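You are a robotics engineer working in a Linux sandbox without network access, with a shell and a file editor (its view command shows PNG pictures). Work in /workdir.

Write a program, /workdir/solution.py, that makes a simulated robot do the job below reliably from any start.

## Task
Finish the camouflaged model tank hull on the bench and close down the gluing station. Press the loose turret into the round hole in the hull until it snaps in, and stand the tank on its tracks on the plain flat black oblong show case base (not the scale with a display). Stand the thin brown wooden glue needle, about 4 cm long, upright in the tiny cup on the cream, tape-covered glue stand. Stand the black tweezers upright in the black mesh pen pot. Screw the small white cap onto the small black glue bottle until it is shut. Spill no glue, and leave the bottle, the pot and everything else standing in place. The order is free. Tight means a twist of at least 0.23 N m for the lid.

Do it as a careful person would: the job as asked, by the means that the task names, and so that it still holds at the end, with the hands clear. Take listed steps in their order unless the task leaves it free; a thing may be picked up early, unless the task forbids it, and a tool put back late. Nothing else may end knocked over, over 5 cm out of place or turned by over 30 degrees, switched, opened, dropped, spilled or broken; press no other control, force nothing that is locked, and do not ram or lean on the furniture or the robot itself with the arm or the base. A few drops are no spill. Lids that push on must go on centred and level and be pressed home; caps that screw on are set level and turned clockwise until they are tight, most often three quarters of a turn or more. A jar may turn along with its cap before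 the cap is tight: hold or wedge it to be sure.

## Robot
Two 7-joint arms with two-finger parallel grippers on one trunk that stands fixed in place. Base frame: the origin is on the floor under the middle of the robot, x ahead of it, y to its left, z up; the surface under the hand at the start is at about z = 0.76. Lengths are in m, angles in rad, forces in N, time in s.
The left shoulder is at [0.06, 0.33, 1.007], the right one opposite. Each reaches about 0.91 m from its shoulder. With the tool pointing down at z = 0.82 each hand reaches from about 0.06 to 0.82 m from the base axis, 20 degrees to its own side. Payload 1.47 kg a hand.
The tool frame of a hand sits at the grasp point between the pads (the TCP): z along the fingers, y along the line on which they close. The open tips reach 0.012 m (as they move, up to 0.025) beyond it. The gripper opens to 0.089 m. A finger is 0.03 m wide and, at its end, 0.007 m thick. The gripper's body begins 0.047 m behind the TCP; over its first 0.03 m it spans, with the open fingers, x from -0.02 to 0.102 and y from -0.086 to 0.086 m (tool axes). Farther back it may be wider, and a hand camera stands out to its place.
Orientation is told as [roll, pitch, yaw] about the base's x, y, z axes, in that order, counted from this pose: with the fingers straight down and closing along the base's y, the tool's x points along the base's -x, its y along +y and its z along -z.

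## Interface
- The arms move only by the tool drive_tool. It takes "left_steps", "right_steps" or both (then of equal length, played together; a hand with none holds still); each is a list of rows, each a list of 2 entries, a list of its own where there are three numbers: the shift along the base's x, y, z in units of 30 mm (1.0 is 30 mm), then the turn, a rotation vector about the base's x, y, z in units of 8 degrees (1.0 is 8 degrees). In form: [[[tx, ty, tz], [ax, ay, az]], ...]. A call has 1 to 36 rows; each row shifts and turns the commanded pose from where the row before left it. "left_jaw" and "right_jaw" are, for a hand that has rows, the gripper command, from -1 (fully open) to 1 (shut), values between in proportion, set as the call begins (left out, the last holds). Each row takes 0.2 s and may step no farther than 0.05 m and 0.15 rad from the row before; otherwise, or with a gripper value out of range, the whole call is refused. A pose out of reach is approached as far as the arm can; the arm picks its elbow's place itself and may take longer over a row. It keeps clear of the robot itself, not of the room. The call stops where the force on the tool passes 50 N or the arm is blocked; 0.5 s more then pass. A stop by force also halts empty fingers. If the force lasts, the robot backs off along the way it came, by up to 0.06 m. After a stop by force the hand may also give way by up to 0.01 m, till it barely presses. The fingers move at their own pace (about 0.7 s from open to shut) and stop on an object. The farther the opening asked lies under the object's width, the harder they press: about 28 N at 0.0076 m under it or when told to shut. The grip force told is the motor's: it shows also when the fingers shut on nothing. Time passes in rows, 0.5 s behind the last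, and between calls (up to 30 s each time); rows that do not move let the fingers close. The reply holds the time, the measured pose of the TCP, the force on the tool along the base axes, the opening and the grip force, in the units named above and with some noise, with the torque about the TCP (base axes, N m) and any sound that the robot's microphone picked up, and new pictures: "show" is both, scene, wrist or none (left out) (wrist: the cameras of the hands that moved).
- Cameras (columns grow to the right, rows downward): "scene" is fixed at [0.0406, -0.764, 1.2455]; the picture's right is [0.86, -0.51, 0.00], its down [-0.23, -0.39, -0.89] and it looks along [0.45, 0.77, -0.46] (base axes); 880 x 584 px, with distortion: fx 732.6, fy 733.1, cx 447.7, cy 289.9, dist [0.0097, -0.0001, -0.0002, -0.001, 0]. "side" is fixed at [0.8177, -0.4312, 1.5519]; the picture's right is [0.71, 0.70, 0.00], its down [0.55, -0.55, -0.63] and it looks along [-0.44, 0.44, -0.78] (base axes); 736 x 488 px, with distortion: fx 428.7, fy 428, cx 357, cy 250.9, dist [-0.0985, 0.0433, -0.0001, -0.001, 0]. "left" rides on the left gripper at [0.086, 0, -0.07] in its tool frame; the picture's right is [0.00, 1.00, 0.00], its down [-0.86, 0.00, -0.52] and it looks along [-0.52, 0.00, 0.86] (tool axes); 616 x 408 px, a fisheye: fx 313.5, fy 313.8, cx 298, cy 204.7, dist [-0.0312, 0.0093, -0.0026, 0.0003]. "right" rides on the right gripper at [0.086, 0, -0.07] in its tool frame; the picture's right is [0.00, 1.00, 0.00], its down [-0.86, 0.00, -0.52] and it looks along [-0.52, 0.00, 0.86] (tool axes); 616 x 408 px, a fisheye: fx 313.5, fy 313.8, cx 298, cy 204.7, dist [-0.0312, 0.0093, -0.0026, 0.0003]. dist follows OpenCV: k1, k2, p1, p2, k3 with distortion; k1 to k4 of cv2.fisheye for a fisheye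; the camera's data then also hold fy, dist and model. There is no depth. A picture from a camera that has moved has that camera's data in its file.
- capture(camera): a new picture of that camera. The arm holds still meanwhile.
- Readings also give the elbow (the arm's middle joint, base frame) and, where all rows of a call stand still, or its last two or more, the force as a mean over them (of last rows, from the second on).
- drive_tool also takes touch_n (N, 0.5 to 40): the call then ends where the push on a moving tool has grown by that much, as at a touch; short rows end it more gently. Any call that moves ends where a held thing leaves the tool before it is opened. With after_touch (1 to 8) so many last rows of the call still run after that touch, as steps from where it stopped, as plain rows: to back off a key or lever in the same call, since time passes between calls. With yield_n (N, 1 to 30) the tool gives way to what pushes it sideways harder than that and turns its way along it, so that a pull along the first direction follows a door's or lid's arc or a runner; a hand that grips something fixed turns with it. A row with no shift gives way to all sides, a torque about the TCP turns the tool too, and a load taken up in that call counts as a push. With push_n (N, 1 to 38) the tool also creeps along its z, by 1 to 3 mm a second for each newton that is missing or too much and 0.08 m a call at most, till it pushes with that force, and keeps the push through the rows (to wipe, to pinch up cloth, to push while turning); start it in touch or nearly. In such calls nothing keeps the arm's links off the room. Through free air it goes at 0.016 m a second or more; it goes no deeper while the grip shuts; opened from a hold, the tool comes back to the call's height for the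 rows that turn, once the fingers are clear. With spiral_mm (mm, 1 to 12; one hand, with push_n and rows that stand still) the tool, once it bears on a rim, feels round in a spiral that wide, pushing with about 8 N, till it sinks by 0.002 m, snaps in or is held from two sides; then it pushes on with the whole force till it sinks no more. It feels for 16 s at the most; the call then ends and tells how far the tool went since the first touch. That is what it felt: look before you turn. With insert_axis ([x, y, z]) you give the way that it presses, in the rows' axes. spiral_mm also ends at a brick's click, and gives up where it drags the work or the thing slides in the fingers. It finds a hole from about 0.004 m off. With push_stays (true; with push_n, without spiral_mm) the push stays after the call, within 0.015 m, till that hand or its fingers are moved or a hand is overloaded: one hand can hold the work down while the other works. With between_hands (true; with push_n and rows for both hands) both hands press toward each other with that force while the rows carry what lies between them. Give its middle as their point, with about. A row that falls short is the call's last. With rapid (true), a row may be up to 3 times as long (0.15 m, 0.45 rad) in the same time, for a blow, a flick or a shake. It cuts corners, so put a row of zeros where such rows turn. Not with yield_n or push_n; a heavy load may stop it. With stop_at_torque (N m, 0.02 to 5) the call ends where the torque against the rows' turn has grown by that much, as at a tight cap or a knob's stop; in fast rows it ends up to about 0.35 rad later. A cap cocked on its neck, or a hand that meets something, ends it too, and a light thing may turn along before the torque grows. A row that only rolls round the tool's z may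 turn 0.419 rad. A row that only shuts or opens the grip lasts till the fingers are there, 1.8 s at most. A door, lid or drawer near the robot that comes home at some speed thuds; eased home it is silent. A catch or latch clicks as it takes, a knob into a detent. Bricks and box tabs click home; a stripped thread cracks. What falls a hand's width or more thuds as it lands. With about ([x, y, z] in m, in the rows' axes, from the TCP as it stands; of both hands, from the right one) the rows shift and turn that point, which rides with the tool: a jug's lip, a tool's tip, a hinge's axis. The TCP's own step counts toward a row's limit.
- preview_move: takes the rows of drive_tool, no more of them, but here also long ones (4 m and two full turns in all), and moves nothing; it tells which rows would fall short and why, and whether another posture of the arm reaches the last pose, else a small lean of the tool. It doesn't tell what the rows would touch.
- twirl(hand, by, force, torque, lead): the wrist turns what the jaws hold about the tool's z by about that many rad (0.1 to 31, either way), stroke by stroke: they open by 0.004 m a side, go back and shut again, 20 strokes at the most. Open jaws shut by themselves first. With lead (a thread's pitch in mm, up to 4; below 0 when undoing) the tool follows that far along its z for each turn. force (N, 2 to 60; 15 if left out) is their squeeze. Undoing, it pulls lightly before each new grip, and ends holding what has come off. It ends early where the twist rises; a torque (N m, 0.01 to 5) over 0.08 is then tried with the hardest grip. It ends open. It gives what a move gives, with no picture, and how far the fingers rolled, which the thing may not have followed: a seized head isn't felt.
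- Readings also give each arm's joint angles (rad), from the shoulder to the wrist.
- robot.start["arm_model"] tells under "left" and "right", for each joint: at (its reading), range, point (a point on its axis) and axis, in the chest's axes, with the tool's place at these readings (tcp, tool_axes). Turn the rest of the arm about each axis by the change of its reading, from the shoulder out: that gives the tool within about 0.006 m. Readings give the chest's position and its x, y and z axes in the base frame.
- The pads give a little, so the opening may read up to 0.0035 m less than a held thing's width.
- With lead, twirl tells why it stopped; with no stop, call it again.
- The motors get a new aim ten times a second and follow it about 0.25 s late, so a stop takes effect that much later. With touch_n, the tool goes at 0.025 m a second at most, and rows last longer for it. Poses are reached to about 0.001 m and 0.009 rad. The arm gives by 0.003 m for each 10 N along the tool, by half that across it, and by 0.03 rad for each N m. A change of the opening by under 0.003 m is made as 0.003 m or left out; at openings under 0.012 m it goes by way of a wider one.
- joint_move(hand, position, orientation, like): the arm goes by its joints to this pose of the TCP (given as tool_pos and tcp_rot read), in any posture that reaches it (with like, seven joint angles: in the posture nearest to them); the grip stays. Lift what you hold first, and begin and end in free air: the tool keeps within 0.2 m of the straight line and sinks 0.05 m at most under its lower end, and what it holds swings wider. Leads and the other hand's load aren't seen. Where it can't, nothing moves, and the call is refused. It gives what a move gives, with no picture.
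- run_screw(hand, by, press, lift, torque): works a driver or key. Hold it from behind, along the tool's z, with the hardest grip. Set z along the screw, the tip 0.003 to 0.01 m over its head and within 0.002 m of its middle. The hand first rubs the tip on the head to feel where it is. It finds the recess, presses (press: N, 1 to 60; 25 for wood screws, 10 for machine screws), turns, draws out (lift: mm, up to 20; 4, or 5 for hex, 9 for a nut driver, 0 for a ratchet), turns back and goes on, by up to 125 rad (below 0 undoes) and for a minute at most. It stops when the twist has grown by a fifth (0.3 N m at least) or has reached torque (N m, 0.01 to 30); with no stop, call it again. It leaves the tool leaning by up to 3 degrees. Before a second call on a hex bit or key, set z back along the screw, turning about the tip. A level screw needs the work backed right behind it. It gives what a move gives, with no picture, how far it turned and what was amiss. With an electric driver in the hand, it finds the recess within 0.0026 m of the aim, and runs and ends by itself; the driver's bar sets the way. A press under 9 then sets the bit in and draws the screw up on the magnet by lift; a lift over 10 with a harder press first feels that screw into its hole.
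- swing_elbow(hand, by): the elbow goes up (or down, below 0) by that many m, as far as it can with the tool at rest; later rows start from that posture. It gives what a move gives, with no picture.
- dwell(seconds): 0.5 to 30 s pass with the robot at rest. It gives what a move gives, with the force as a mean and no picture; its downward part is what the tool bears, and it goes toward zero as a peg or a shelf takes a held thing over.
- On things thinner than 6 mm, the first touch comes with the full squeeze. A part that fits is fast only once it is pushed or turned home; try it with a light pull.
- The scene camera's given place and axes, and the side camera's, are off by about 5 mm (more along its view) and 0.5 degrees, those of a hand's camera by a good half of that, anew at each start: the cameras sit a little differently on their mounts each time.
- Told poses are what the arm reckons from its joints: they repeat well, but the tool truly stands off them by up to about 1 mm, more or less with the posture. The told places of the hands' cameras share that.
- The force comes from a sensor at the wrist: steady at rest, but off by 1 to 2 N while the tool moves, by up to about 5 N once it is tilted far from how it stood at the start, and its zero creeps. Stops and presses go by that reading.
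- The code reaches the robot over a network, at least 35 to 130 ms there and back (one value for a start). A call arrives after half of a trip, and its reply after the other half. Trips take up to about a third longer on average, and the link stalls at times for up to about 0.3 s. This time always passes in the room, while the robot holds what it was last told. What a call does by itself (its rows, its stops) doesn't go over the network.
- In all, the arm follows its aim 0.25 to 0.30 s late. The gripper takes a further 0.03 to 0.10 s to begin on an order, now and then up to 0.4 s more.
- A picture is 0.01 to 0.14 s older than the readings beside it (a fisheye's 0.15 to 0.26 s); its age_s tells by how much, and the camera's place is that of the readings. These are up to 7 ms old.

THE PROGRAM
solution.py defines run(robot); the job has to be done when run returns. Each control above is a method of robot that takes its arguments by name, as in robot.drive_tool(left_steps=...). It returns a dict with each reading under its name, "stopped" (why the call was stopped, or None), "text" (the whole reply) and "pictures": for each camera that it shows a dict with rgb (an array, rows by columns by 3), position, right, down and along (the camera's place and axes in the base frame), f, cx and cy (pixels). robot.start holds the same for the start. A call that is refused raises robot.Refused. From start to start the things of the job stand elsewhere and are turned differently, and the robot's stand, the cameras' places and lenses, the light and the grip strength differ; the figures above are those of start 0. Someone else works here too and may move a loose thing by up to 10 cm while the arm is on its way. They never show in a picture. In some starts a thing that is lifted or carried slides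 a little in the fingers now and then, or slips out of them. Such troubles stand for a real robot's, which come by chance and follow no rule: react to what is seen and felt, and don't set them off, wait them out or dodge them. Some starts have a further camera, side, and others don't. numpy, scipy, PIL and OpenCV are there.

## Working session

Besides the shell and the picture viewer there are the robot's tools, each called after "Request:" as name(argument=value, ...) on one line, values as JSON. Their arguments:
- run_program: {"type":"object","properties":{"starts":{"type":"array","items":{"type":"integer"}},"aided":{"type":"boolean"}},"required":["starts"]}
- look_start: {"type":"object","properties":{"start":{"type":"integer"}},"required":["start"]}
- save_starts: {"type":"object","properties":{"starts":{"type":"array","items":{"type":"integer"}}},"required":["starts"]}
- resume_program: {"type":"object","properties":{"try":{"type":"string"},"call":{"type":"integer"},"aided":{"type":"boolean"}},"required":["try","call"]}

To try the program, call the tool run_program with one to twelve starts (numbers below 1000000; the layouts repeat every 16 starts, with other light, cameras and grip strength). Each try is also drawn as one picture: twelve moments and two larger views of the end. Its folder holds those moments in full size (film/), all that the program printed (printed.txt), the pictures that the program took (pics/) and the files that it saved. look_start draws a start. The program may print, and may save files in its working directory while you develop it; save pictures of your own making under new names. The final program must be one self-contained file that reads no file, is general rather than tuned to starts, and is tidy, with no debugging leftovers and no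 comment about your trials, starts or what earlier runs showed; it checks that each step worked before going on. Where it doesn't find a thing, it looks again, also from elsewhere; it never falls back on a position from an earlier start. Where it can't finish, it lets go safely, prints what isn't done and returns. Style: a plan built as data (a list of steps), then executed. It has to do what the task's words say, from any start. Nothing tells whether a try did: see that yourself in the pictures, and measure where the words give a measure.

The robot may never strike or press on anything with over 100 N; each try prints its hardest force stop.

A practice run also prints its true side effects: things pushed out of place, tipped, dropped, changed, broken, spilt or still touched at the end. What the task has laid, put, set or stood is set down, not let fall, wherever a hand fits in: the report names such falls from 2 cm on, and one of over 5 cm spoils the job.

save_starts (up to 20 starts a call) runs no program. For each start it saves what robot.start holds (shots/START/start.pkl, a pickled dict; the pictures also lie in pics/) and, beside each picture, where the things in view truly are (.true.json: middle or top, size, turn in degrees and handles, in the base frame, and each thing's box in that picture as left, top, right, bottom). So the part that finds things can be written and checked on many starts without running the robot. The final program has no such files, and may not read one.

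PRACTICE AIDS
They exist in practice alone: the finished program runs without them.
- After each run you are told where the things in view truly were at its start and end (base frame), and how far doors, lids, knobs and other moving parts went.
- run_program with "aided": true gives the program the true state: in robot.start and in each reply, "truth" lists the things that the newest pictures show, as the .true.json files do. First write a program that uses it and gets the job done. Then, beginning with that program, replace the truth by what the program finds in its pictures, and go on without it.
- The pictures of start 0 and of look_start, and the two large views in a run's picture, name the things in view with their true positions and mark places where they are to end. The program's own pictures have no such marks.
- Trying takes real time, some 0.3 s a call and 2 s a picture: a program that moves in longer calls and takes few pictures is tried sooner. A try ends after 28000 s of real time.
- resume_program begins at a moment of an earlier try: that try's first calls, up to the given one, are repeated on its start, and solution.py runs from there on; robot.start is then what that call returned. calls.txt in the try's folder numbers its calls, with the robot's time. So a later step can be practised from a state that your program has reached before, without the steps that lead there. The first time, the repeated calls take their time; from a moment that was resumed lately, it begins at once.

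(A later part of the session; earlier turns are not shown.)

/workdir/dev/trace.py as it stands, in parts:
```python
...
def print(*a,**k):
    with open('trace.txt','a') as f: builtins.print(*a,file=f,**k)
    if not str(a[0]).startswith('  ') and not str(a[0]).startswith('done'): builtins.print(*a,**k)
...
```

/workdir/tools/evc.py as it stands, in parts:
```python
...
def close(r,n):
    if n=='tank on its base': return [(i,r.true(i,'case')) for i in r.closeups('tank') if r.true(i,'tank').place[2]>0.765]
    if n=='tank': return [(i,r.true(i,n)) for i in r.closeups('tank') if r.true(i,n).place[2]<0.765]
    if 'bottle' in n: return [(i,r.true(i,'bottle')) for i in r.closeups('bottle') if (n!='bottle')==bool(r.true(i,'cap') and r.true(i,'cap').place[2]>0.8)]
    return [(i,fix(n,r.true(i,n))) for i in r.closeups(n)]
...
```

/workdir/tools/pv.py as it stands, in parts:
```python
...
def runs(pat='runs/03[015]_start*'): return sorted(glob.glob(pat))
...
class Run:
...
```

```bash
cd /workdir; cat src/b_arm.py; cat tools/ed.py tools/mka.sh tools/mkf.sh tools/tr.sh; cat dev/trace.py dev/resume_base.py dev/drops.py; ls tools dev
```

```text
# ------------------------------------------------------------------------------ arms and the room

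FINGERS, BODY, LINKS = slice(0, 46), slice(46, 66), slice(66, 74)     # the balls round a whole arm


def tip_reach(gap):
    """How far the fingertips stand out beyond the TCP at this opening."""
    return float(np.interp(gap, [0, 0.011, 0.022, 0.045, 0.067, WIDE_OPEN],
                           [0.0244, 0.025, 0.0253, 0.0236, 0.0195, 0.0124]))


def hand_balls(gap):
    """Balls (x, y, z, radius; tool axes) that cover the fingers, and those of the rest of the hand."""
    tip, y = tip_reach(gap), gap / 2
    fingers = [(x, y + 0.0035, tip - back, 0.0035)
               for x in (-0.012, -0.004, 0.004, 0.012) for back in (0.0035, 0.013, 0.025, 0.037)]
    fingers += [(x, y + 0.008, tip - back, 0.005) for x in (-0.004, 0.004) for back in (0.012, 0.024, 0.036)]
    fingers += [(0, y + 0.014, tip - 0.05, 0.012)]
    body = [(0, 0.04 + 0.41 * gap, -0.04 - 0.3 * gap, 0.013), (0, 0.02 + 0.25 * gap, -0.045, 0.014),
            (0, 0.032, -0.067, 0.023), (0, 0.011, -0.067, 0.023), (0, 0.024, -0.1, 0.03), (0, 0.014, -0.135, 0.039)]
    fingers, body = (np.vstack([part, np.multiply(part, [1, -1, 1, 1])]) for part in (fingers, body))
    middle = [(-0.037, 0, -0.099, 0.022), (-0.036, 0, -0.112, 0.021), (-0.015, 0, -0.08, 0.022), (0.09, 0, -0.08, 0.019),
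              (0.07, 0, -0.097, 0.01), (0.05, 0, -0.111, 0.01), (0, 0, -0.18, 0.05), (0, 0, -0.23, 0.05)]
    return fingers, np.vstack([body, middle])


def carried(balls, place, axes):
    """Tool-frame balls in the base frame, for any array of tool places and axes."""
    centres = place[..., None, :] + balls[:, :3] @ np.swapaxes(axes, -1, -2)
    return np.concatenate([centres, np.broadcast_to(balls[:, 3:], centres.shape[:-1] + (1,))], -1)


def ball_gap(a, b):
    """Least distance between two sets of balls (next to last axis)."""
    a, b = a.astype(np.float32), b.astype(np.float32)
    apart = a[..., :3] @ np.swapaxes(-2 * b[..., :3], -1, -2)
    apart += (a[..., :3] ** 2).sum(-1)[..., :, None]
    apart += (b[..., :3] ** 2).sum(-1)[..., None, :] + 1e-6
    np.sqrt(apart, out=apart)
    apart -= a[..., :, None, 3]
    apart -= b[..., None, :, 3]
    return apart.reshape(*apart.shape[:-2], apart.shape[-2] * apart.shape[-1]).min(-1)


class Chain:
    """Kinematics of one arm; every method takes whole arrays of postures."""

    UPPER = np.array([0.0525, 0, 0.293])
    FORE = np.array([-0.0775, 0, 0.3425])
    HAND = np.array([-0.076, 0, 0.2468])
    FLIP = np.diag([-1.0, -1.0, 1.0])

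    def __init__(self, model, chest):
        self.shoulder = np.add(model["point"][0], chest)
        self.limits = np.array(model["range"])
        self.limits[3, 0] = 0.48                # the arm is stretched straight at 0.4
        self.sign = np.ones(7)
        self.sign[::2] = np.sign(model["axis"][0][2])

    def forward(self, q):
        """Place and axes of the tool, the elbow, the wrist, and the axes of the seven links."""
        links, axes = [], np.eye(3)
        for joint in range(7):
            axes = axes @ turn(2 - joint % 2, q[..., joint] * self.sign[joint])
            links.append(axes)
        elbow = self.shoulder + links[2] @ self.UPPER
        wrist = elbow + links[3] @ self.FORE
        return wrist + links[5] @ self.HAND, axes @ self.FLIP, elbow, wrist, links

    def postures(self, pose):
        """All postures that reach the pose, on a grid of angles of the last joint."""
        q7 = np.linspace(*self.limits[6], 240)
        r6 = tool_axes(pose) @ self.FLIP @ turn(2, -q7)
        span = pose[:3] - r6 @ self.HAND - self.shoulder
        length = norm(span, keepdims=True)
        a, b = norm(self.UPPER), norm(self.FORE)
        found = []
        with np.errstate(invalid="ignore", divide="ignore"):
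            q4 = (np.arccos((length[:, 0] ** 2 - a * a - b * b) / (2 * a * b))
                  + math.atan2(*self.UPPER[::2]) - math.atan2(*self.FORE[::2]))
            bend = turn(1, q4)
            u, u3 = span / length, (self.UPPER + bend @ self.FORE) / length
            v3 = np.cross([0, 1, 0], u3)
            along = (u * r6[:, :, 1]).sum(1, keepdims=True)
            across = r6[:, :, 1] - along * u
            size = norm(across, keepdims=True)
            cos = -((bend[:, :, 2] * u3).sum(1) / (bend[:, :, 2] * v3).sum(1))[:, None] * along / size
            for side in (1, -1):
                v = (cos * across + side * np.sqrt(1 - cos ** 2) * np.cross(u, across)) / size
                r3 = np.stack([u, v, np.cross(u, v)], 2) @ np.stack([u3, v3, np.cross(u3, v3)], 1)
                rest = np.swapaxes(r3 @ bend, 1, 2) @ r6
                q5, q6 = np.arctan2(-rest[:, 0, 1], rest[:, 1, 1]), np.arctan2(-rest[:, 2, 0], rest[:, 2, 2])
                for k in (1, -1):
                    found.append(np.c_[np.arctan2(k * r3[:, 1, 2], k * r3[:, 0, 2]), k * np.arccos(r3[:, 2, 2]),
                                       np.arctan2(k * r3[:, 2, 1], -k * r3[:, 2, 0]), q4, q5, q6, q7])
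            q = np.vstack(found) * self.sign
            return q[self.leeway(q).min(1) > 0.15]

    def good_postures(self, pose, count):
        """The most relaxed postures at the pose, unlike each other."""
        q, chosen = self.postures(pose), []
        q = q[np.argsort(self.strain(q))]
        while len(q) and len(chosen) < count:
            chosen.append(q[0])
            q = q[norm(q - q[0]) > 1.0]
        return chosen

    def leeway(self, q):
        return np.minimum(q - self.limits[:, 0], self.limits[:, 1] - q)

    def strain(self, q):
        """How awkward a posture is: joints near their limits, a low elbow, twisted arms."""
        low_elbow = self.shoulder[2] + 0.3 - self.forward(q)[2][..., 2]
        return (12 * (np.clip(0.45 - self.leeway(q), 0, None) ** 2).sum(-1) + 2 * low_elbow
                + 0.05 * q[..., 2] ** 2 + 0.02 * q[..., 4] ** 2)

    def follow(self, q, path):
        """The postures through which the robot's least-motion control takes q along the paths."""
        goal_axes, trail, miss = tool_axes(path), [], 0
        for step in range(path.shape[-2]):
            for _ in range(2):
                place, axes, elbow, wrist, links = self.forward(q)
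                pivots = np.stack([self.shoulder + 0 * place] * 3 + [elbow, wrist, wrist, place], -2)
                spins = np.stack([link[..., 2 - j % 2] for j, link in enumerate(links)], -2) * self.sign[:, None]
                rates = np.concatenate([np.cross(spins, place[..., None, :] - pivots), spins], -1)
                twist = np.cross(axes, goal_axes[..., step, :, :], axis=-2).sum(-1) / 2
                error = np.concatenate([path[..., step, :3] - place, twist], -1)
                square = np.swapaxes(rates, -1, -2) @ rates + 1e-5 * np.eye(6)
                q = q + (rates @ np.linalg.solve(square, error[..., None]))[..., 0]
            trail.append(q)
            miss = np.maximum(miss, norm(error[..., :3]))
        return np.stack(trail, -2), miss

    def link_balls(self, q):
        """Balls round the upper arm (three), the forearm (three) and the wrist (two)."""
        _, _, elbow, wrist, links = self.forward(q)
        knee = elbow + links[3][..., 0] * self.FORE[0]
        centres = [self.shoulder + 0 * elbow, (self.shoulder + elbow) / 2, elbow, 0.8 * knee + 0.2 * wrist,
                   0.55 * knee + 0.45 * wrist, 0.25 * knee + 0.75 * wrist, wrist, wrist + links[5][..., 0] * self.HAND[0]]
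        radii = np.broadcast_to([0.075, 0.075, 0.075, 0.06, 0.055, 0.055, 0.06, 0.05], elbow.shape[:-1] + (8,))
        return np.concatenate([np.stack(centres, -2), radii[..., None]], -1)


class Room:
    """What stands on the bench, as outlines with heights, for measuring clearances."""

    CELL, CORNER, CELLS = 0.002, np.array([-0.1, -0.9]), (600, 900)

    def __init__(self, blocks):
        cells = {}
        for outline, top in blocks:
            corners = np.round((outline - self.CORNER)[:, ::-1] / self.CELL).astype(np.int32)
            cells.setdefault(top, []).append(corners.tobytes())
        self.layers = [(np.float32(top), self.distances(*outlines)) for top, outlines in cells.items()]

    @staticmethod
    @lru_cache(32)
    def distances(*outlines):
        """For each cell, the square of the level distance to the nearest of the outlines."""
        free = np.ones(Room.CELLS, np.uint8)
        for outline in outlines:
            cv2.fillPoly(free, [np.frombuffer(outline, np.int32).reshape(-1, 2)], 0)
        return (cv2.distanceTransform(free, cv2.DIST_L2, 5).ravel() * np.float32(Room.CELL)) ** 2

    def clearance(self, balls, floor=-1.0):
        cell = np.clip(np.round((balls[..., :2] - self.CORNER) / self.CELL).astype(int), 0, np.subtract(self.CELLS, 1))
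        cell, z = cell[..., 0] * self.CELLS[1] + cell[..., 1], balls[..., 2].astype(np.float32)
        square = np.full_like(z, np.inf)
        for top, aside in self.layers:
            np.minimum(square, aside[cell] + np.maximum(z - top, 0) ** 2, out=square)
        return (np.minimum(np.sqrt(square), z - floor) - balls[..., 3]).min(-1)
def sub(f,*pairs):
    s=open(f).read()
    for a,b in pairs:
        assert s.count(a)==1,(f,a,s.count(a)); s=s.replace(a,b)
    open(f,'w').write(s)
def cut(f,a,b,new):
    s=open(f).read(); i=s.index(a); j=s.index(b,i) if b else len(s); open(f,'w').write(s[:i]+new+s[j:])
#!/bin/bash
cd /workdir; cat src/a_head.py src/b_arm.py src/c_hand.py src/d_things.py src/d2_eyes.py src/e_bench.py src/f_job.py dev/truth.py dev/trace.py $@ > solution.py; python -m py_compile solution.py
#!/bin/bash
cd /workdir; cat src/a_head.py src/b_arm.py src/c_hand.py src/d_things.py src/d2_eyes.py src/e_bench.py src/f_job.py > solution.py; python -m py_compile solution.py
#!/bin/bash
# tr.sh run from to : trace without parking and survey lines
sed -n "/$2/,/$3/p" /workdir/runs/${1/s/_start}/trace.txt | grep -v "reach () " | sed 's/  */ /g; s/aim z [0-9.]* //; s/ gap / g/; s/\[ /[/g; s/ \]/]/g' | awk -v M=${4:-5} '/touch/{n++; if(n>M){last=$0; next}} !/touch/{if(n>M)print last" ("n" touches)"; n=0} {print}' | cut -c1-170

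# ---- development: trace
import builtins
def print(*a,**k):
    with open('trace.txt','a') as f: builtins.print(*a,file=f,**k)
    if not str(a[0]).startswith('  ') and not str(a[0]).startswith('done'): builtins.print(*a,**k)
def _trace():
    v0=Hand.travel
    def travel(self,room,route):
        r=v0(self,room,route)
        if not r: print('   barred',self.side,route.by_joints,np.round(route.way.poses[0],3),self.readings.get('text','')[:200] if not route.by_joints else '')
        elif abs(self.joints-route.trail[12 if route.by_joints else 36]).max()>0.4: print('   posture off',np.round(self.joints,2),np.round(route.trail[12 if route.by_joints else 36],2))
        return r
    Hand.travel=travel
    def pp(p): return '%s %s'%(np.round(p[:3],4),np.round(p[3:]/DEG))
    r0=Bench.reach
    def reach(self,ways,*touching,then=None):
        t=time.process_time(); w=r0(self,ways,*touching,then=then)
        print('   reach',touching,w.hand.side,pp(w.poses[0]),'->',pp(w.poses[-1]) if len(w.poses)>1 else '','cost %.1f cpu %.1f t %.0f'%(w.cost,time.process_time()-t,w.hand.readings['time_s']))
        if w.hand.hold and SHOOT: w.hand.picture()
        return w
    Bench.reach=reach
    t0=Hand.touch
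    def touch(self,pose,force=3.0):
        r=t0(self,pose,force); print('   touch',r,pp(self.pose),'aim z %.4f'%pose[2],'F',self.read('wrist_force'),'gap',self.gap); return r
    Hand.touch=touch
    p0=Hand.press
    def press(self,rows,force):
        r=p0(self,rows,force); print('   press',pp(self.pose),'F',self.read('wrist_force')); return r
    Hand.press=press
    c0=Hand.call
    def call(self,control,**k):
        r=c0(self,control,**k)
        if r.get('stopped') and 'as was asked' not in r['stopped']: print('   STOPPED',control,r['stopped'],pp(self.pose),'t %.0f'%r['time_s'])
        if r.get('heard'): print('   heard',r['heard'],'t %.0f'%r['time_s'])
        return r
    Hand.call=call
    li0=Hand.lift
    def lift(self):
        r=li0(self); print('   lift',r); return r
    Hand.lift=lift
    g0=Hand.set_gap
    def set_gap(self,gap):
        g0(self,gap)
        if gap==0: print('   shut',self.side,self.gap,pp(self.pose),'F',self.read('wrist_force'))
    Hand.set_gap=set_gap
    N=[0]; last={}; now={}
    def picture(hand):
        rep=hand.robot.capture(camera=hand.side); d=dict(rep['pictures'][hand.side])
        d['state']={k:v for k,v in hand.readings.items() if k not in('pictures','text','arm_model')}; d['state']['truth']=rep.get('truth'); d['side']=hand.side; d['held']=hand.hold.name if hand.hold else None
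        if 'rgb' in d: pickle.dump(d,open('%03d_%s.pkl'%(N[0],'held' if hand.hold else 'v'),'wb'))
        T={t['name']+('' if 'centre' in t else '^'):t for t in rep.get('truth') or []}; now.update(T)
        for k,t in T.items():
            if 'centre' in t and 'yaw' in t and not any(w in k for w in('wheel','stowage','hatch','scrap','card')):
                o=last.get(k)
                if o and (norm(np.subtract(o['centre'],t['centre']))>0.0025 or abs(wrap((o['yaw']-t['yaw'])*DEG))>0.07): print('      [%d t=%.0f] %s: %s %s -> %s %s tilt %s'%(N[0],hand.readings['time_s'],k,o['centre'],o['yaw'],t['centre'],t['yaw'],t['tilt'])); last[k]=t
                elif not o: last[k]=t
        N[0]+=1
        return d
    Hand.picture=picture
    def versus(name,seen):
        t=true_ref(now,name)
        if not seen: return 'None'
        return '%s %.0f'%(np.round(seen.place[:2],4),seen.angle/DEG)+(' err %s %.1f'%(np.round((seen.place-t.place)[:2]*1e3,1),wrap(seen.angle-t.angle)/DEG*(LOOKS[name].turns>1)) if t else '')
    global found,located
    f0,l0,th0=found,located,Look.thing; score=[0]
    def thing(self,s,*a): score[0]=s.score; return th0(self,s,*a)
    Look.thing=thing
    def base(forms): return min(forms,key=len)
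    def found(forms,views,room,vain):
        r=f0(forms,views,room,vain); print('   found',r.form if r else forms,'%.2f'%score[0],versus(base(forms),r)); return r
    def located(forms,view,expected):
        r=l0(forms,view,expected); print('   located [%d]'%(N[0]-1),r.form if r else forms,'%.2f'%score[0] if r else [[round(s.score,2) for s in LOOKS[n].sightings(view,expected.spot,0.03,3)] for n in forms],versus(base(forms),r)); return r
    global handy_places
    h0=handy_places
    def handy_places(b,n):
        t=time.process_time(); r=h0(b,n); print('   handy cpu %.1f'%(time.process_time()-t),[(round(float(c),1),*np.round(x.place[:2],2).tolist(),round(x.angle/DEG)) for c,x in r[:6]]); return r
    global twist
    w0=twist
    def twist(h,a):
        r=w0(h,a); print('   twist %.3f'%r); return r
SHOOT=False
_trace()

ARM_MODEL={'left': {'at': [0.66846, -0.35971, -0.27925, 2.19213, -0.10088, 1.29783, -2.70823], 'range': [[-3.05433, 3.05433], [-2.02458, 2.05949], [-3.05433, 3.05433], [-0.05236, 3.15905], [-3.05433, 3.05433], [-1.65806, 3.10669], [-3.05433, 3.05433]], 'point': [[0.06, 0.33, 0.0], [0.06, 0.33, 0.0], [-0.021, 0.3939, 0.2742], [0.0251, 0.376, 0.292], [0.3466, 0.2358, 0.2739], [0.3466, 0.2358, 0.2739], [0.4155, 0.2039, 0.1769]], 'axis': [[0.0, 0.0, -1.0], [0.6197, 0.7848, 0.0], [0.2763, -0.2182, -0.936], [0.3932, 0.9143, -0.0971], [-0.8739, 0.4044, 0.2697], [0.42, 0.9075, -0.0001], [0.0001, 0.0, 1.0]], 'slides': [False, False, False, False, False, False, False], 'tcp': [0.4155, 0.2039, 0.0271], 'tool_axes': [[-1.0, 0.0, 0.0001], [0.0, 1.0, 0.0], [-0.0001, 0.0, -1.0]]}, 'right': {'at': [1.05558, -0.36565, -0.37158, 2.02615, -0.13073, 1.46136, -2.42199], 'range': [[-3.05433, 3.05433], [-2.02458, 2.05949], [-3.05433, 3.05433], [-0.05236, 3.15905], [-3.05433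, 3.05433], [-1.65806, 3.10669], [-3.05433, 3.05433]], 'point': [[0.06, -0.33, 0.0], [0.06, -0.33, 0.0], [0.0084, -0.4212, 0.2736], [0.0475, -0.3908, 0.2911], [0.3162, -0.168, 0.3293], [0.3162, -0.168, 0.3293], [0.3731, -0.118, 0.2321]], 'axis': [[0.0, 0.0, 1.0], [-0.8702, 0.4927, 0.0], [-0.1762, -0.3112, 0.9339], [-0.6437, 0.7541, 0.1299], [0.7463, 0.6562, -0.1115], [-0.6603, 0.751, 0.0003], [-0.0019, -0.0012, -1.0]], 'slides': [False, False, False, False, False, False, False], 'tcp': [0.3728, -0.1181, 0.0823], 'tool_axes': [[-1.0, -0.0017, 0.0019], [-0.0017, 1.0, -0.0012], [-0.0019, -0.0012, -1.0]]}}
def resumed(robot):
    st=dict(robot.start); st['arm_model']=ARM_MODEL
    class P:
        start=st; Refused=robot.Refused
        def __getattr__(s,n): return getattr(robot,n)
    return P()

# ---- development: let things go on purpose to see how they come to rest
import random
ARM=[None]
def _drops():
    t0=Hand.travel
    def travel(self,room,route):
        if self.hold and ARM[0]==self.hold.name and not route.by_joints:
            ARM[0]=None
            keys=np.array(route.keys[:4]); d=np.r_[0,np.cumsum(norm(np.diff(keys[:,:3],axis=0))+0.2*norm(np.diff(keys[:,3:],axis=0))+1e-6)]
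            s=random.uniform(0.1,0.95)*d[-1]; p=np.array([np.interp(s,d,keys[:,i]) for i in range(5)])
            self.go(*[k for k,x in zip(keys[1:],d[1:]) if x<s],p)
            print('DROP',self.hold.name,np.round(p[:3],3),np.round(p[3:]/DEG),'share %.2f'%(s/d[-1]),'low %.3f'%(carried(self.hold.balls,self.place,self.axes)[:,2].min()-BENCH)); ARM.append(p)
            h=self.hold; self.hold=None; self.set_gap(self.gap+0.006); self.drive(np.zeros((3,6))); self.hold=h; self.set_gap(0)
            raise Slip('stuck')
        return t0(self,room,route)
    Hand.travel=travel
_drops()
dev:
aid.py
arm.py
base.py
baseline1.txt
cam.py
drops.py
e1.py
e10.py
e11.py
e12.py
e13.py
e14.py
e15.py
e16.py
e17.py
e18.py
e19.py
e2.py
e20.py
e21.py
e22.py
e23.py
e24.py
e3.py
e4.py
e5.py
e6.py
e7.py
e8.py
e9.py
eyes_aided.py
kin.py
last_mka.txt
old_c_hand.py
p.py
resume_base.py
trace.py
truth.py
why.py

tools:
at.py
ba.py
cands.py
chan.py
crops.py
cues.py
dbg.py
ed.py
evc.py
evf.py
evs.py
fake.py
fake2.py
fakeall.sh
fk0.py
grip.py
lib.py
mk.sh
mka.sh
mkf.sh
mont.py
moved.py
pecks.py
pk.py
pv.py
show.py
stack.sh
summ.py
tr.sh
zoom.py
```

```bash
cd /workdir; cat dev/e23.py; echo ------; cat dev/e24.py; ls runs | tail -12; cat runs/052*/printed.txt | cut -c1-200 | head -80
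```

```text
def run(robot):
    bench=Bench(resumed(robot)); hand=bench.hands[1]
    def tell(tag):
        rep=robot.capture(camera='right'); T=[t for t in rep['truth'] if 'needle' in t['name']]
        if not T: T=[t for t in robot.capture(camera='scene')['truth'] if 'needle' in t['name']]
        print(tag,np.round(hand.pose,4),hand.gap,hand.read('wrist_force'),[(t['centre'],t['yaw']) for t in T])
    tell('above')
    hand.touch(moved(hand.pose,-UP*0.039),2.5); tell('touched')
    hand.line(moved(hand.pose,-UP*0.003)); tell('bitten')
    hand.set_gap(0); tell('shut')
------

def run(robot):
    bench=Bench(resumed(robot)); hand=bench.hands[1]
    def hull():
        T={t['name']:t for t in robot.capture(camera='scene')['truth']}; T.update({t['name']:t for t in robot.capture(camera='right')['truth']})
        print('  TRUTH'[2:],[(T[n]['centre'],T[n]['yaw'],T[n]['tilt']) for n in ('lens glue bottle','lid') if n in T])
    hull(); rim=hand.place[2]; pose=hand.pose; c=np.array([0.6644,-0.0877,rim]); rows=[]
    hand.go(raised(pose,rim+0.003))
    for y in np.arange(-2,3)*0.0008:
        for x in np.arange(-2,3)*0.0008:
            p=np.r_[c+[x,y,0],pose[3:]]
            hand.line(raised(pose,rim+0.003),raised(p,rim+0.003)); pose=p; F0=hand.read('wrist_force')
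            hand.line(moved(p,-UP*0.002),step=0.0025)
            rows.append('(%.1f %.1f z%.1f F%.1f)'%(*(hand.place-c)*1e3,(hand.read('wrist_force')-F0)[2]))
        print(*rows[-5:])
    hull()
046_start31
047_start31
048_start31
048_start32
048_start33
048_start34
048_start35
048_start36
049_start36
050_start36
051_start33
052_start33
TRUTH [([0.353, 0.042, 0.771], -99.0, 0), ([0.321, 0.04, 0.791], -97.0, 1)]
free [0.3 0.  0. ] [-0.01  0.04  0.01]
r4 a  0 up [4.4 0.3 3. ] at [4.1 0.2 0.2] F [-0.5  0.2  1.9] M [-0.01 -0.04  0.  ] contact 30.7 at -16
r4 a 90 up [-0.3  4.   3.3] at [-0.3  3.6  0.2] F [-1.   0.8  4.4] M [ 0.03 -0.01  0.01] contact 9.6 at 6
r4 a180 up [-4.  -0.1  2.9] at [-3.4  0.1  0. ] F [-0.3  0.1  3. ] M [0.04 0.05 0.  ] contact 18.2 at 138
r4 a270 up [-0.4 -3.8  3. ] at [-0.5 -4.   0.1] F [-0.5  0.3  2.9] M [ 0.03 -0.01  0.  ] contact 11.4 at 38
TRUTH [([0.353, 0.042, 0.771], -99.0, 0), ([0.322, 0.041, 0.791], -97.0, 1)]
r2 a  0 up [1.5 0.2 3.7] at [ 1.   0.5 -0.9] F [-0.1  0.2  0.3] M [-0.04  0.    0.  ] contact 155.0 at -86
r2 a 60 up [0.8 1.3 3.6] at [ 0.4  1.6 -1.6] F [ 0.  -0.1  0.3] M [-0.01  0.01  0.  ] contact 40.3 at -146
r2 a120 up [-1.2  1.8  3.1] at [-0.8  1.8  0. ] F [-0.3  0.5  2.9] M [-0.02  0.02  0.  ] contact 12.9 at -106
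r2 a180 up [-2.  -0.3  4. ] at [-2.  -0.5  0. ] F [-0.3  0.3  3.3] M [0.01 0.01 0.  ] contact 0.2 at 135
r2 a240 up [-1.  -2.2  3.8] at [-0.9 -2.3  0.1] F [-0.5  0.3  2.9] M [-0.01 -0.02  0.  ] contact 14.1 at -29
r2 a300 up [ 0.9 -1.5  3. ] at [ 1.  -1.8  0.2] F [-0.3 -0.2  2.2] M [0.07 0.   0.01] contact 35.0 at 83
TRUTH [([0.353, 0.042, 0.771], -99.0, 0), ([0.324, 0.044, 0.791], -97.0, 1)]
r1 a  0 up [1.2 0.  3.4] at [ 1.  -0.3  0.1] F [-0.9  0.8  3.1] M [-0.03 -0.02  0.  ] contact 23.9 at -49
r1 a 60 up [0.7 0.6 3.3] at [ 0.2  1.3 -0.9] F [ 0.3 -0.2 -0.1] M [0.03 0.05 0.01] contact 698.4 at -31
r1 a120 up [-0.2  0.5  3.9] at [-1.1  1.4 -0.1] F [-0.9 -0.2  2.2] M [ 0.06 -0.02  0.02] contact 37.5 at 54
r1 a180 up [-1.3 -0.2  3.2] at [-1.  -0.1 -0.3] F [-0.2  0.8  2. ] M [-0.05  0.06  0.  ] contact 46.3 at -125
r1 a240 up [-0.5 -1.1  4.3] at [-0.6 -1.  -0.1] F [-0.4  0.4  2.4] M [0.   0.01 0.  ] contact 5.5 at -78
r1 a300 up [ 0.5 -1.4  3.8] at [ 0.7 -1.5  0.2] F [0.1 0.  2. ] M [0.   0.05 0.01] contact 26.6 at 180
TRUTH [([0.353, 0.042, 0.771], -99.0, 0), ([0.323, 0.044, 0.791], -97.0, 2)]
r0 a  0 up [-0.4  0.2  3.5] at [-0.2  0.1 -0.2] F [-0.2  0.3  2. ] M [-0.04  0.02  0.  ] contact 25.7 at -105
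r0 a180 up [-0.3 -0.6  3.4] at [-0.6  0.1 -0.4] F [0.1 0.  2.2] M [-0.02  0.08  0.01] contact 38.9 at -166
TRUTH [([0.353, 0.042, 0.771], -99.0, 0), ([0.322, 0.045, 0.791], -97.0, 2)]
```

```bash
cd /workdir; cat tools/pecks.py; python tools/pecks.py '04[1-8]_*' | cut -c1-220 | tail -60
```

```text
import re,glob,sys,numpy as np
num=lambda s:[float(x) for x in re.findall(r'-?\d+\.?\d*',s)]
for what in('hull','bottle'):
  print('==',what); A=[]
  for f in sorted(g for p in sys.argv[1:] for g in glob.glob('runs/%s/trace.txt'%p)):
    L=open(f).read().split('\n'); look=None
    for i,l in enumerate(L):
        if l.startswith("   reach ('%s',)"%what):
            if not L[i+1].startswith('   touch'): look=num(l.split(')')[1])[3]; continue
            side=l.split()[2]; a=num(l.split(')')[1]); T=[]
            for k in L[i+1:]:
                if not k.startswith('   touch'): break
                T.append(num(k)[:5])
            T=np.array(T); ok=T[-1,2]<T[:,2].max()-0.003; aim=complex(*a[:2]); d=(complex(*T[-1,:2])-aim)*1e3
            rad=aim-complex(0.06,0.33 if side=='left' else -0.33); r=d/(rad/abs(rad)); h=d*np.exp(-1j*np.radians(a[3]))
            if ok: A.append((r.real,r.imag,h.real,h.imag,len(T)))
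            if what=='hull' or len(T)>6: print(f[5:-10].replace('_start','s'),side,'hd %4.0f look %4.0f n %2d'%(a[3],look or 0,len(T)),'radial %.1f %.1f hand %.1f %.1f'%(r.real,r.imag,h.real,h.imag) if ok else 'FAIL')
  A=np.array(A); print(len(A),'mean',A.mean(0).round(2),'sd',A.std(0).round(2))
== hull
042s22 left hd   97 look  270 n  6 radial -0.5 -0.5 hand -0.3 0.6
042s23 left hd -169 look   90 n  5 radial 1.4 0.9 hand -1.7 0.3
042s25 left hd   81 look    0 n  3 radial 0.1 0.7 hand 0.6 -0.4
042s29 left hd  -90 look   90 n 13 FAIL
045s30 left hd -109 look   90 n  3 radial 0.9 0.0 hand 0.0 0.9
045s31 left hd   11 look  270 n 28 FAIL
045s31 left hd   12 look  225 n  2 radial 0.6 -0.1 hand 0.4 -0.5
048s31 left hd   11 look  270 n  5 radial 0.7 0.9 hand 1.1 0.1
048s32 left hd  -16 look  225 n 28 FAIL
048s32 left hd  -16 look   90 n 28 FAIL
048s32 left hd  -16 look  225 n 28 FAIL
048s32 left hd  -15 look   45 n  4 radial 2.1 0.7 hand 2.2 -0.2
048s33 left hd   -8 look  225 n 15 radial 3.6 1.3 hand 3.7 -1.1
048s34 left hd   -2 look  225 n 28 FAIL
048s34 left hd   -1 look   90 n  5 radial 1.9 0.2 hand 1.6 -1.1
048s35 left hd -177 look  225 n  2 radial -0.2 -0.1 hand 0.2 -0.0
048s36 left hd  109 look  270 n  4 radial 2.4 0.4 hand -1.7 -1.8
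11 mean [ 1.2   0.4   0.57 -0.29  4.91] sd [1.17 0.53 1.51 0.75 3.42]
== bottle
042s25 right hd  150 look   90 n 10 radial -0.7 2.2 hand 2.2 -0.9
048s32 right hd   60 look  315 n 28 FAIL
11 mean [ 0.09 -0.01  0.03 -0.16  3.73] sd [0.68 1.04 1.12 0.54 2.49]
```

```bash
cd /workdir; grep -n "located\|found\|setback\|done" runs/048_start34/trace.txt | tail -42 | cut -c1-170; cat tools/show.py tools/cues.py; export OMP_NUM_THREADS=1; python tools/show.py 048s34:52 048s34:55 048s34:57 048s34:58
```

```text
75:   located [16] tweezers 0.92 [ 0.3428 -0.2729] -17 err [0.8 2.1] -0.4
78:   located [17] pot 0.98 [ 0.6074 -0.2586] 0 err [0.4 0.4] 0.0
80:   located [18] tweezers 0.94 [ 0.3422 -0.2712] -17 err [0.2 3.8] -0.1
87:   located [19] filled pot 0.98 [ 0.607  -0.2588] -59 err [-0.   0.2] -58.9
88:done: stand the tweezers in the pen pot
91:   located [20] needle 0.98 [0.3114 0.1238] 0 err [-0.4 -1.2] 0.3
94:   located [21] cup 1.00 [ 0.3825 -0.0403] 0 err [-0.6  1. ] 0.0
96:   located [22] needle 1.00 [0.3107 0.1258] 0 err [-1.1  0.8] 0.3
103:   located [23] ['needle'] [[]] None
117:   found needle 0.36 [0.5192 0.2437] -82 err [156.3 220.6] 113.0
119:   located [34] ['needle'] [[0.27, 0.26]] None
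133:   found needle 0.37 [0.341  0.0288] 171 err [-21.9   5.7] 5.5
135:   located [45] needle 1.00 [0.3403 0.0297] 345 err [-22.6   6.6] 180.0
138:   located [46] needle 0.91 [0.34 0.03] 345 err [-22.9   6.9] -179.5
143:setback, stand the needle in the glue cup: the fingers shut to 0.0000 m, which is not the needle, so the needle has been laid out afresh
148:   located [47] needle 0.88 [0.4502 0.1563] 271 err [-1.  21.6] -179.7
151:   located [48] cup 1.00 [ 0.3827 -0.0428] 0 err [-0.4 -1.5] 0.0
153:   located [49] needle 0.89 [0.4514 0.1558] 270 err [ 0.2 21.1] 179.3
159:   located [50] filled cup 1.00 [ 0.3751 -0.0435] 0 err [-8.  -2.2] 0.0
160:done: stand the needle in the glue cup
163:   located [51] turret 0.96 [0.6605 0.2671] -179 err [-0.5 -0.3] -0.0
166:   located [52] hull 0.77 [0.3968 0.0519] 178 err [-0.7 -0.3] 0.8
168:   located [53] turret 0.90 [0.6631 0.2685] -179 err [2.1 1.1] -0.1
200:setback, set the turret into the hull: the turret would not go in
206:   located [54] turret 0.94 [0.6594 0.2701] -179 err [0.4 1.7] 0.2
209:   located [55] hull 0.77 [0.4017 0.0489] 179 err [-0.8  0.8] 1.1
211:   located [56] turret 0.91 [0.6596 0.2691] -178 err [0.6 0.7] 0.5
222:   located [57] tank 0.54 [0.4044 0.0469] 179 err [ 1.9 -0.2] 1.4
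223:done: set the turret into the hull
226:   located [58] ['tank'] [[0.42, 0.42, 0.33]] None
240:   found tank 0.70 [0.1521 0.4737] -3 err [-250.4  426.6] 179.4
241:setback, press the turret home: no arm can get there
242:setback, press the turret home: no arm can get there
243:setback, press the turret home: no arm can get there
244:setback, press the turret home: no arm can get there
245:setback, press the turret home: no arm can get there
246:setback, press the turret home: no arm can get there
247:setback, press the turret home: no arm can get there
248:setback, press the turret home: no arm can get there
249:setback, press the turret home: no arm can get there
250:not done: press the turret home
251:not done: stand the tank on the show case base
"""show.py run:idx[:half] ... -> view/show.png (centre crops)"""
import sys; sys.path.insert(0,'/workdir/tools')
from pv import *
ims=[]
for a in sys.argv[1:]:
    r,i,*h=a.split(':'); h=int(h[0]) if h else 130
    d=glob.glob('runs/%s_start%s'%tuple(r.split('s')))[0]
    p=load(glob.glob(d+'/%03d_*.pkl'%int(i))[0]); im=p['rgb']; cx,cy=int(p['cx']),int(p['cy'])
    c=im[max(cy-h,0):cy+h,max(cx-h,0):cx+h]; c=cv2.resize(gam(c),(400,400),interpolation=cv2.INTER_CUBIC); cv2.putText(c,a,(4,14),0,0.5,(0,255,255)); ims.append(c)
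while len(ims)%min(len(ims),4): ims.append(0*ims[0])
n=min(len(ims),4); cv2.imwrite('view/show.png',np.vstack([np.hstack(ims[k:k+n]) for k in range(0,len(ims),n)]))
"""cues.py name [every]: strengths of the cues at the true pose in the survey views"""
from pv import *
from evc import fix
n=sys.argv[1]; L=m.LOOKS[n]; ims=[]
for path in runs(os.environ.get('RUNS','runs/03[015]_start*'))[::int(sys.argv[2]) if len(sys.argv)>2 else 3]:
    r=Run(path); t=fix(n,m.true_thing(r.T0,n)); c=complex(*t.place[:2]); o=[]
    for i in range(r.n):
        v=r.view(i)
        if abs(v.spot-c)<0.32:
            s=L.settled(v,c,t.angle)
            if s: o.append('d%.2f %s'%(abs(v.spot-c),np.round([q.strength(v,np.array([s.spot]),np.array([s.angle]),L.foot)[0] for q in L.cues],2))); ims.append(gam(ortho(r,i,t,L.cues[0].points[0,2],(-.03,.03),(-.03,.03),.0006)[0]))
            else: pass
    print(path[5:],*o)
ims=ims[:24]; ims+=[0*ims[0]]*(-len(ims)%12); cv2.imwrite(f'/tmp/{n}.png',np.vstack([np.hstack(ims[k:k+12]) for k in range(0,len(ims),12)]))
```

View /workdir/view/show.png

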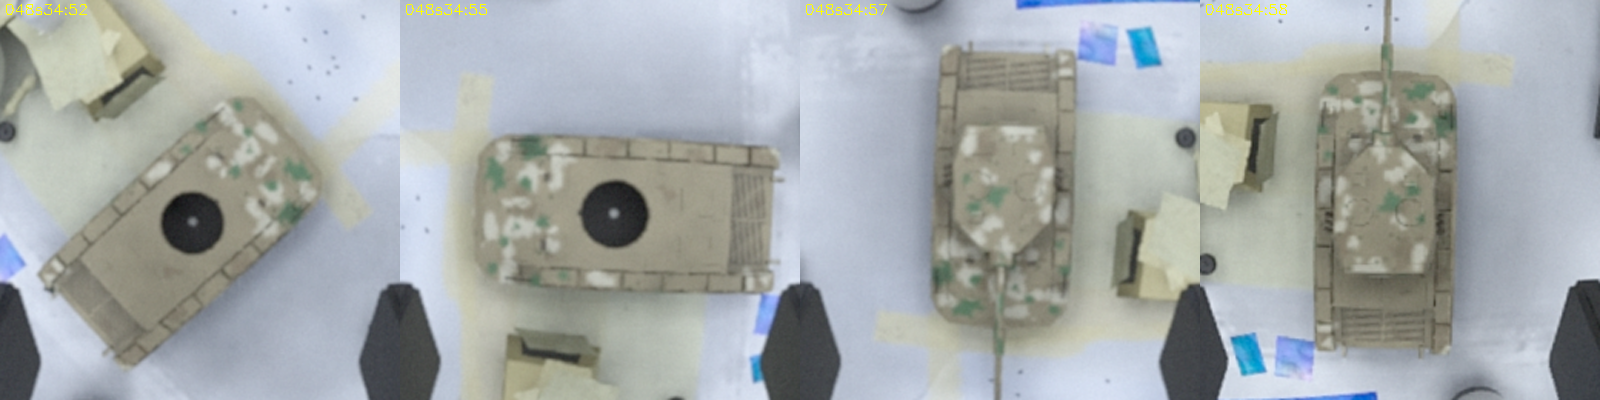

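```bash
cd /workdir; cat tools/pv.py tools/evc.py tools/evs.py
```

```text
"""offline perception data"""
import sys,glob,pickle,types,os,numpy as np,cv2,math
sys.path.insert(0,'/workdir/tools'); sys.path.insert(0,'/workdir/dev')
from mont import mont
np.set_printoptions(suppress=True,linewidth=170)
def eyes():
    m=types.ModuleType('sol'); sys.modules['sol']=m
    src=''.join(open('/workdir/src/'+f).read() for f in ('a_head.py','b_arm.py','d_things.py','d2_eyes.py'))
    src+=open('/workdir/dev/truth.py').read()
    exec(compile(src,'sol','exec'),m.__dict__); return m
m=eyes()
def load(f): return pickle.load(open(f,'rb'))
def runs(pat='runs/03[015]_start*'): return sorted(glob.glob(pat))
_c={}
def truth(p): return {t['name']+('' if 'centre' in t else '^'):t for t in p['state'].get('truth') or []}
class Run:
        s.path=path; s.files=sorted(glob.glob(path+'/[0-9]*_v.pkl')); s.pics=[load(f) for f in s.files]; s.n=8 if int(os.path.basename(path)[:3])<37 else 10
        s.mounts={}
        for side in('left','right'):
            s.mounts[side]=m.Mount([p for p in s.pics[:s.n] if p['side']==side])
        s.T0={}
        for p in s.pics[:s.n]: s.T0.update(truth(p))
    def view(s,i): return m.View(s.pics[i],s.mounts[s.pics[i]['side']])
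    def true(s,i,name): return m.true_thing(truth(s.pics[i]),name)
    def closeups(s,name):
        """indices of pictures aimed at the thing"""
        out=[]
        for i,p in enumerate(s.pics):
            t=s.true(i,name)
            if i>=s.n and t and np.hypot(*(np.array(p['position'])-t.place)[:2])<0.012 and p['position'][2]-t.place[2]<0.29:
                T=truth(p); hull,tur=T.get('model tank hull'),T.get('model turret')
                built=hull and tur and np.hypot(*np.subtract(hull['centre'],tur['centre'])[:2])<0.04
                if name in('hull','turret') and built or name=='tank' and not built: continue
                if name=='cap' and t.place[2]>0.8: continue
                if name in('cup','pot') and s.true(i,'filled '+name): continue
                if name=='case' and hull and hull['centre'][2]>0.778: continue
                out.append(i)
        return out
def ortho(run,i,thing,z,xr,yr,res):
    p=run.pics[i]; mt=run.mounts[p['side']]
    told=np.transpose([p['right'],p['down'],p['along']]); pl,ax=m.corrected(np.array(p['position']),m.Rotation.from_matrix(told).as_matrix(),mt.error)
    y,x=np.meshgrid(np.arange(yr[1],yr[0],-res),np.arange(xr[0],xr[1],res),indexing='ij')
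    P=thing.spread(np.stack([x,y,0*x+z],-1)); uv=m.fisheye(p,(P-pl)@ax).astype(np.float32)
    return cv2.remap(p['rgb'],uv,None,cv2.INTER_CUBIC),P
def ticks(im,xr,yr,res,st):
    im=np.ascontiguousarray(im)
    for x in np.arange(np.ceil(xr[0]/st-1e-6)*st,xr[1],st):
        u=min(int(round((x-xr[0])/res)),im.shape[1]-1); im[::8,u]=(0,0,255); cv2.putText(im,f'{x*1000:.0f}',(u,10),0,0.33,(0,255,255))
    for y in np.arange(np.ceil(yr[0]/st-1e-6)*st,yr[1],st):
        v=min(int(round((yr[1]-y)/res)),im.shape[0]-1); im[v,::8]=(0,0,255); cv2.putText(im,f'{y*1000:.0f}',(0,v),0,0.33,(0,255,255))
    return im
def gam(rgb,g=0.7): return np.ascontiguousarray((255*(np.clip(rgb,0,255)/255.)**g).astype(np.uint8)[...,::-1])
"""evc.py [names]: close-up sightings against the truth"""
from pv import *
from multiprocessing import Pool
from dataclasses import replace
def fix(n,t):
    if t is None: return t
    if n=='needle': return m.Thing(t.point(-0.01125),t.angle)
    if n=='curing box': return m.Thing(t.spread(np.array([0.055,-0.065,0])),t.angle)
    if n=='cup': return m.Thing(t.place+[0.0021,-0.0003,0],0)
    return t
names=sys.argv[1].split(',') if len(sys.argv)>1 else ['cap','bottle','capped bottle','turret','hull','tank','tank on its base','case','tweezers','pot','filled pot','needle','cup','filled cup']
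CONFUSE={'bottle':'capped bottle','capped bottle':'bottle','hull':'tank','tank':'hull','filled pot':'pot','filled cup':'cup','tank on its base':'case'}
def close(r,n):
    if n=='tank on its base': return [(i,r.true(i,'case')) for i in r.closeups('tank') if r.true(i,'tank').place[2]>0.765]
    if n=='tank': return [(i,r.true(i,n)) for i in r.closeups('tank') if r.true(i,n).place[2]<0.765]
    if 'bottle' in n: return [(i,r.true(i,'bottle')) for i in r.closeups('bottle') if (n!='bottle')==bool(r.true(i,'cap') and r.true(i,'cap').place[2]>0.8)]
    return [(i,fix(n,r.true(i,n))) for i in r.closeups(n)]
def one(path):
    r=Run(path); out={n:[] for n in names}; neg={n:[] for n in names}
    for n in names:
        for wrong,nn in ((0,n),(1,CONFUSE.get(n))):
            for i,t in close(r,nn) if nn else []:
                L=m.LOOKS[n]; c=complex(*t.place[:2]); S=L.sightings(r.view(i),c+0.002,0.025,3)
                if wrong: neg[n].append(S[0].score if S else 0); continue
                if not S: out[n].append((0,np.nan,np.nan,np.nan,np.nan,np.nan,0,path[5:].replace('_start','s')+':%d'%i)); continue
                s=S[0]; d=s.spot-c; own=d*np.exp(-1j*t.angle); p=r.pics[i]; hd=np.array(p['down']); cam=d/-complex(*hd[:2])
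                da=m.wrap(s.angle-t.angle) if not L.reversible else m.wrap(2*(s.angle-t.angle))/2
                alt=[x.score for x in S[1:] if abs(x.spot-s.spot)>0.012 or np.cos(x.angle-s.angle)<0.5 and not L.reversible]
                out[n].append((s.score,own.real*1e3,own.imag*1e3,np.degrees(da)*(L.turns>1 and 'filled' not in n),cam.real*1e3,cam.imag*1e3,max(alt,default=0),path[5:].replace('_start','s')+':%d'%i))
    return out,neg
if __name__=='__main__':
    res=Pool(2).map(one,runs(os.environ.get('RUNS','runs/03[015]_start*')))
    for n in names:
        rows=[x for o,_ in res for x in o[n]]; a=np.array([x[:7] for x in rows],float); neg=[x for _,g in res for x in g[n]]
        e=np.hypot(a[:,1],a[:,2]); k=a[:,0].argmin(); j=np.nanargmax(e)
        print('%-13s n%2d min %.2f (%s) med %.2f alt-gap %.2f (%s) neg %.2f | own %s sd %s | hand %s sd %s | max %.1f (%s) %.0f deg'%(n,len(a),a[k,0],rows[k][7],np.median(a[:,0]),(a[:,0]-a[:,6]).min(),rows[(a[:,0]-a[:,6]).argmin()][7],max(neg,default=0),np.round(np.nanmean(a[:,1:4],0),1),np.round(np.nanstd(a[:,1:4],0),1),np.round(np.nanmean(a[:,4:6],0),1),np.round(np.nanstd(a[:,4:6],0),1),e[j],rows[j][7],np.nanmax(abs(a[:,3]))))
"""evs.py [names]: survey sightings against the truth"""
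from pv import *
import time
from multiprocessing import Pool
from evc import fix
names=sys.argv[1].split(',') if len(sys.argv)>1 else ['cap','bottle','turret','hull','case','tweezers','pot','needle','cup','curing box']
def one(path):
    r=Run(path); V=[r.view(i) for i in range(r.n)]; out={}
    for n in names:
        L=m.LOOKS[n]; t0=time.process_time(); t=fix(n,m.true_thing(r.T0,n)); c=complex(*t.place[:2])
        R=m.ranked(L,V); tr=[s for s in R if abs(s.spot-c)<0.008 and (L.turns==1 or n=='needle' or abs(np.sin((s.angle-t.angle)/(1 if L.reversible else 2)))<0.1)]; fa=[s for s in R if abs(s.spot-c)>=0.008 or s not in tr]
        out[n]=(tr[0].score if tr else 0,fa[0].score if fa else 0,abs(tr[0].spot-c)*1000 if tr else np.nan,(fa[0].spot if fa else 0),time.process_time()-t0,fa[0].spot-c if fa else 9)
    return out
if __name__=='__main__':
    P=runs(os.environ.get('RUNS','runs/03[015]_start*')); res=Pool(2).map(one,P)
    for n in names:
        a=np.array([[x[n][k] for k in(0,1,2,4)] for x in res],float); k=(a[:,0]-a[:,1]).argsort()[:3]
        print('%-11s true min %.2f med %.2f | false max %.2f med %.2f | err max %.1f | cpu %.1f | worst'%(n,a[:,0].min(),np.median(a[:,0]),a[:,1].max(),np.median(a[:,1]),np.nanmax(a[:,2]),a[:,3].mean()),
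              ' '.join('%s %.2f/%.2f@(%.3f,%.3f)%s'%(P[i][5:].replace('_start','s'),a[i,0],a[i,1],np.real(res[i][n][3]),np.imag(res[i][n][3]),'near' if abs(res[i][n][5])<0.03 else '') for i in k))
```

```bash
cd /workdir; export OMP_NUM_THREADS=1; ls -d runs/*_start* | while read d; do n=$(ls $d/*_v.pkl 2>/dev/null | wc -l); [ $n -gt 10 ] && echo -n "${d#runs/}:$n "; done; echo
cat > tools/tankset.py <<'E'
from pv import *
from multiprocessing import Pool
from evc import close
def one(path):
    try: r=Run(path)
    except Exception as e: return []
    out=[]
    for n in('tank','hull'):
        for i,t in close(r,n):
            out.append((n,path[5:].replace('_start','s')+':%d'%i,path,i,t.place,t.angle,r.mounts[r.pics[i]['side']].__dict__,{k:v for k,v in r.pics[i].items() if k!='state'}))
    return out
if __name__=='__main__':
    P=[p for p in runs('runs/0[34]*_start*') if len(glob.glob(p+'/*_v.pkl'))>15]
    R=sum(Pool(2).map(one,P),[]); pickle.dump(R,open('/tmp/tankset.pkl','wb')); print(len(R),sum(x[0]=='tank' for x in R))
E
time python tools/tankset.py
```

```text
030_start1:22 031_start2:24 031_start3:22 031_start5:24 031_start6:36 032_start5:11 035_start10:32 035_start11:24 035_start12:22 035_start13:24 035_start14:24 035_start15:22 035_start4:22 035_start5:25 035_start6:18 035_start7:22 035_start8:22 035_start9:24 037_start18:33 037_start19:33 037_start20:32 037_start21:51 037_start22:295 037_start23:204 037_start24:45 037_start25:73 042_start22:50 042_start23:47 042_start25:98 042_start29:53 044_start18:42 044_start19:37 044_start20:39 044_start24:37 045_start30:34 045_start31:37 046_start31:41 047_start31:13 048_start31:36 048_start32:64 048_start33:34 048_start34:69 048_start35:34 048_start36:49 
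157 101
real	0m35.706s
user	0m54.923s
sys	0m6.163s
```

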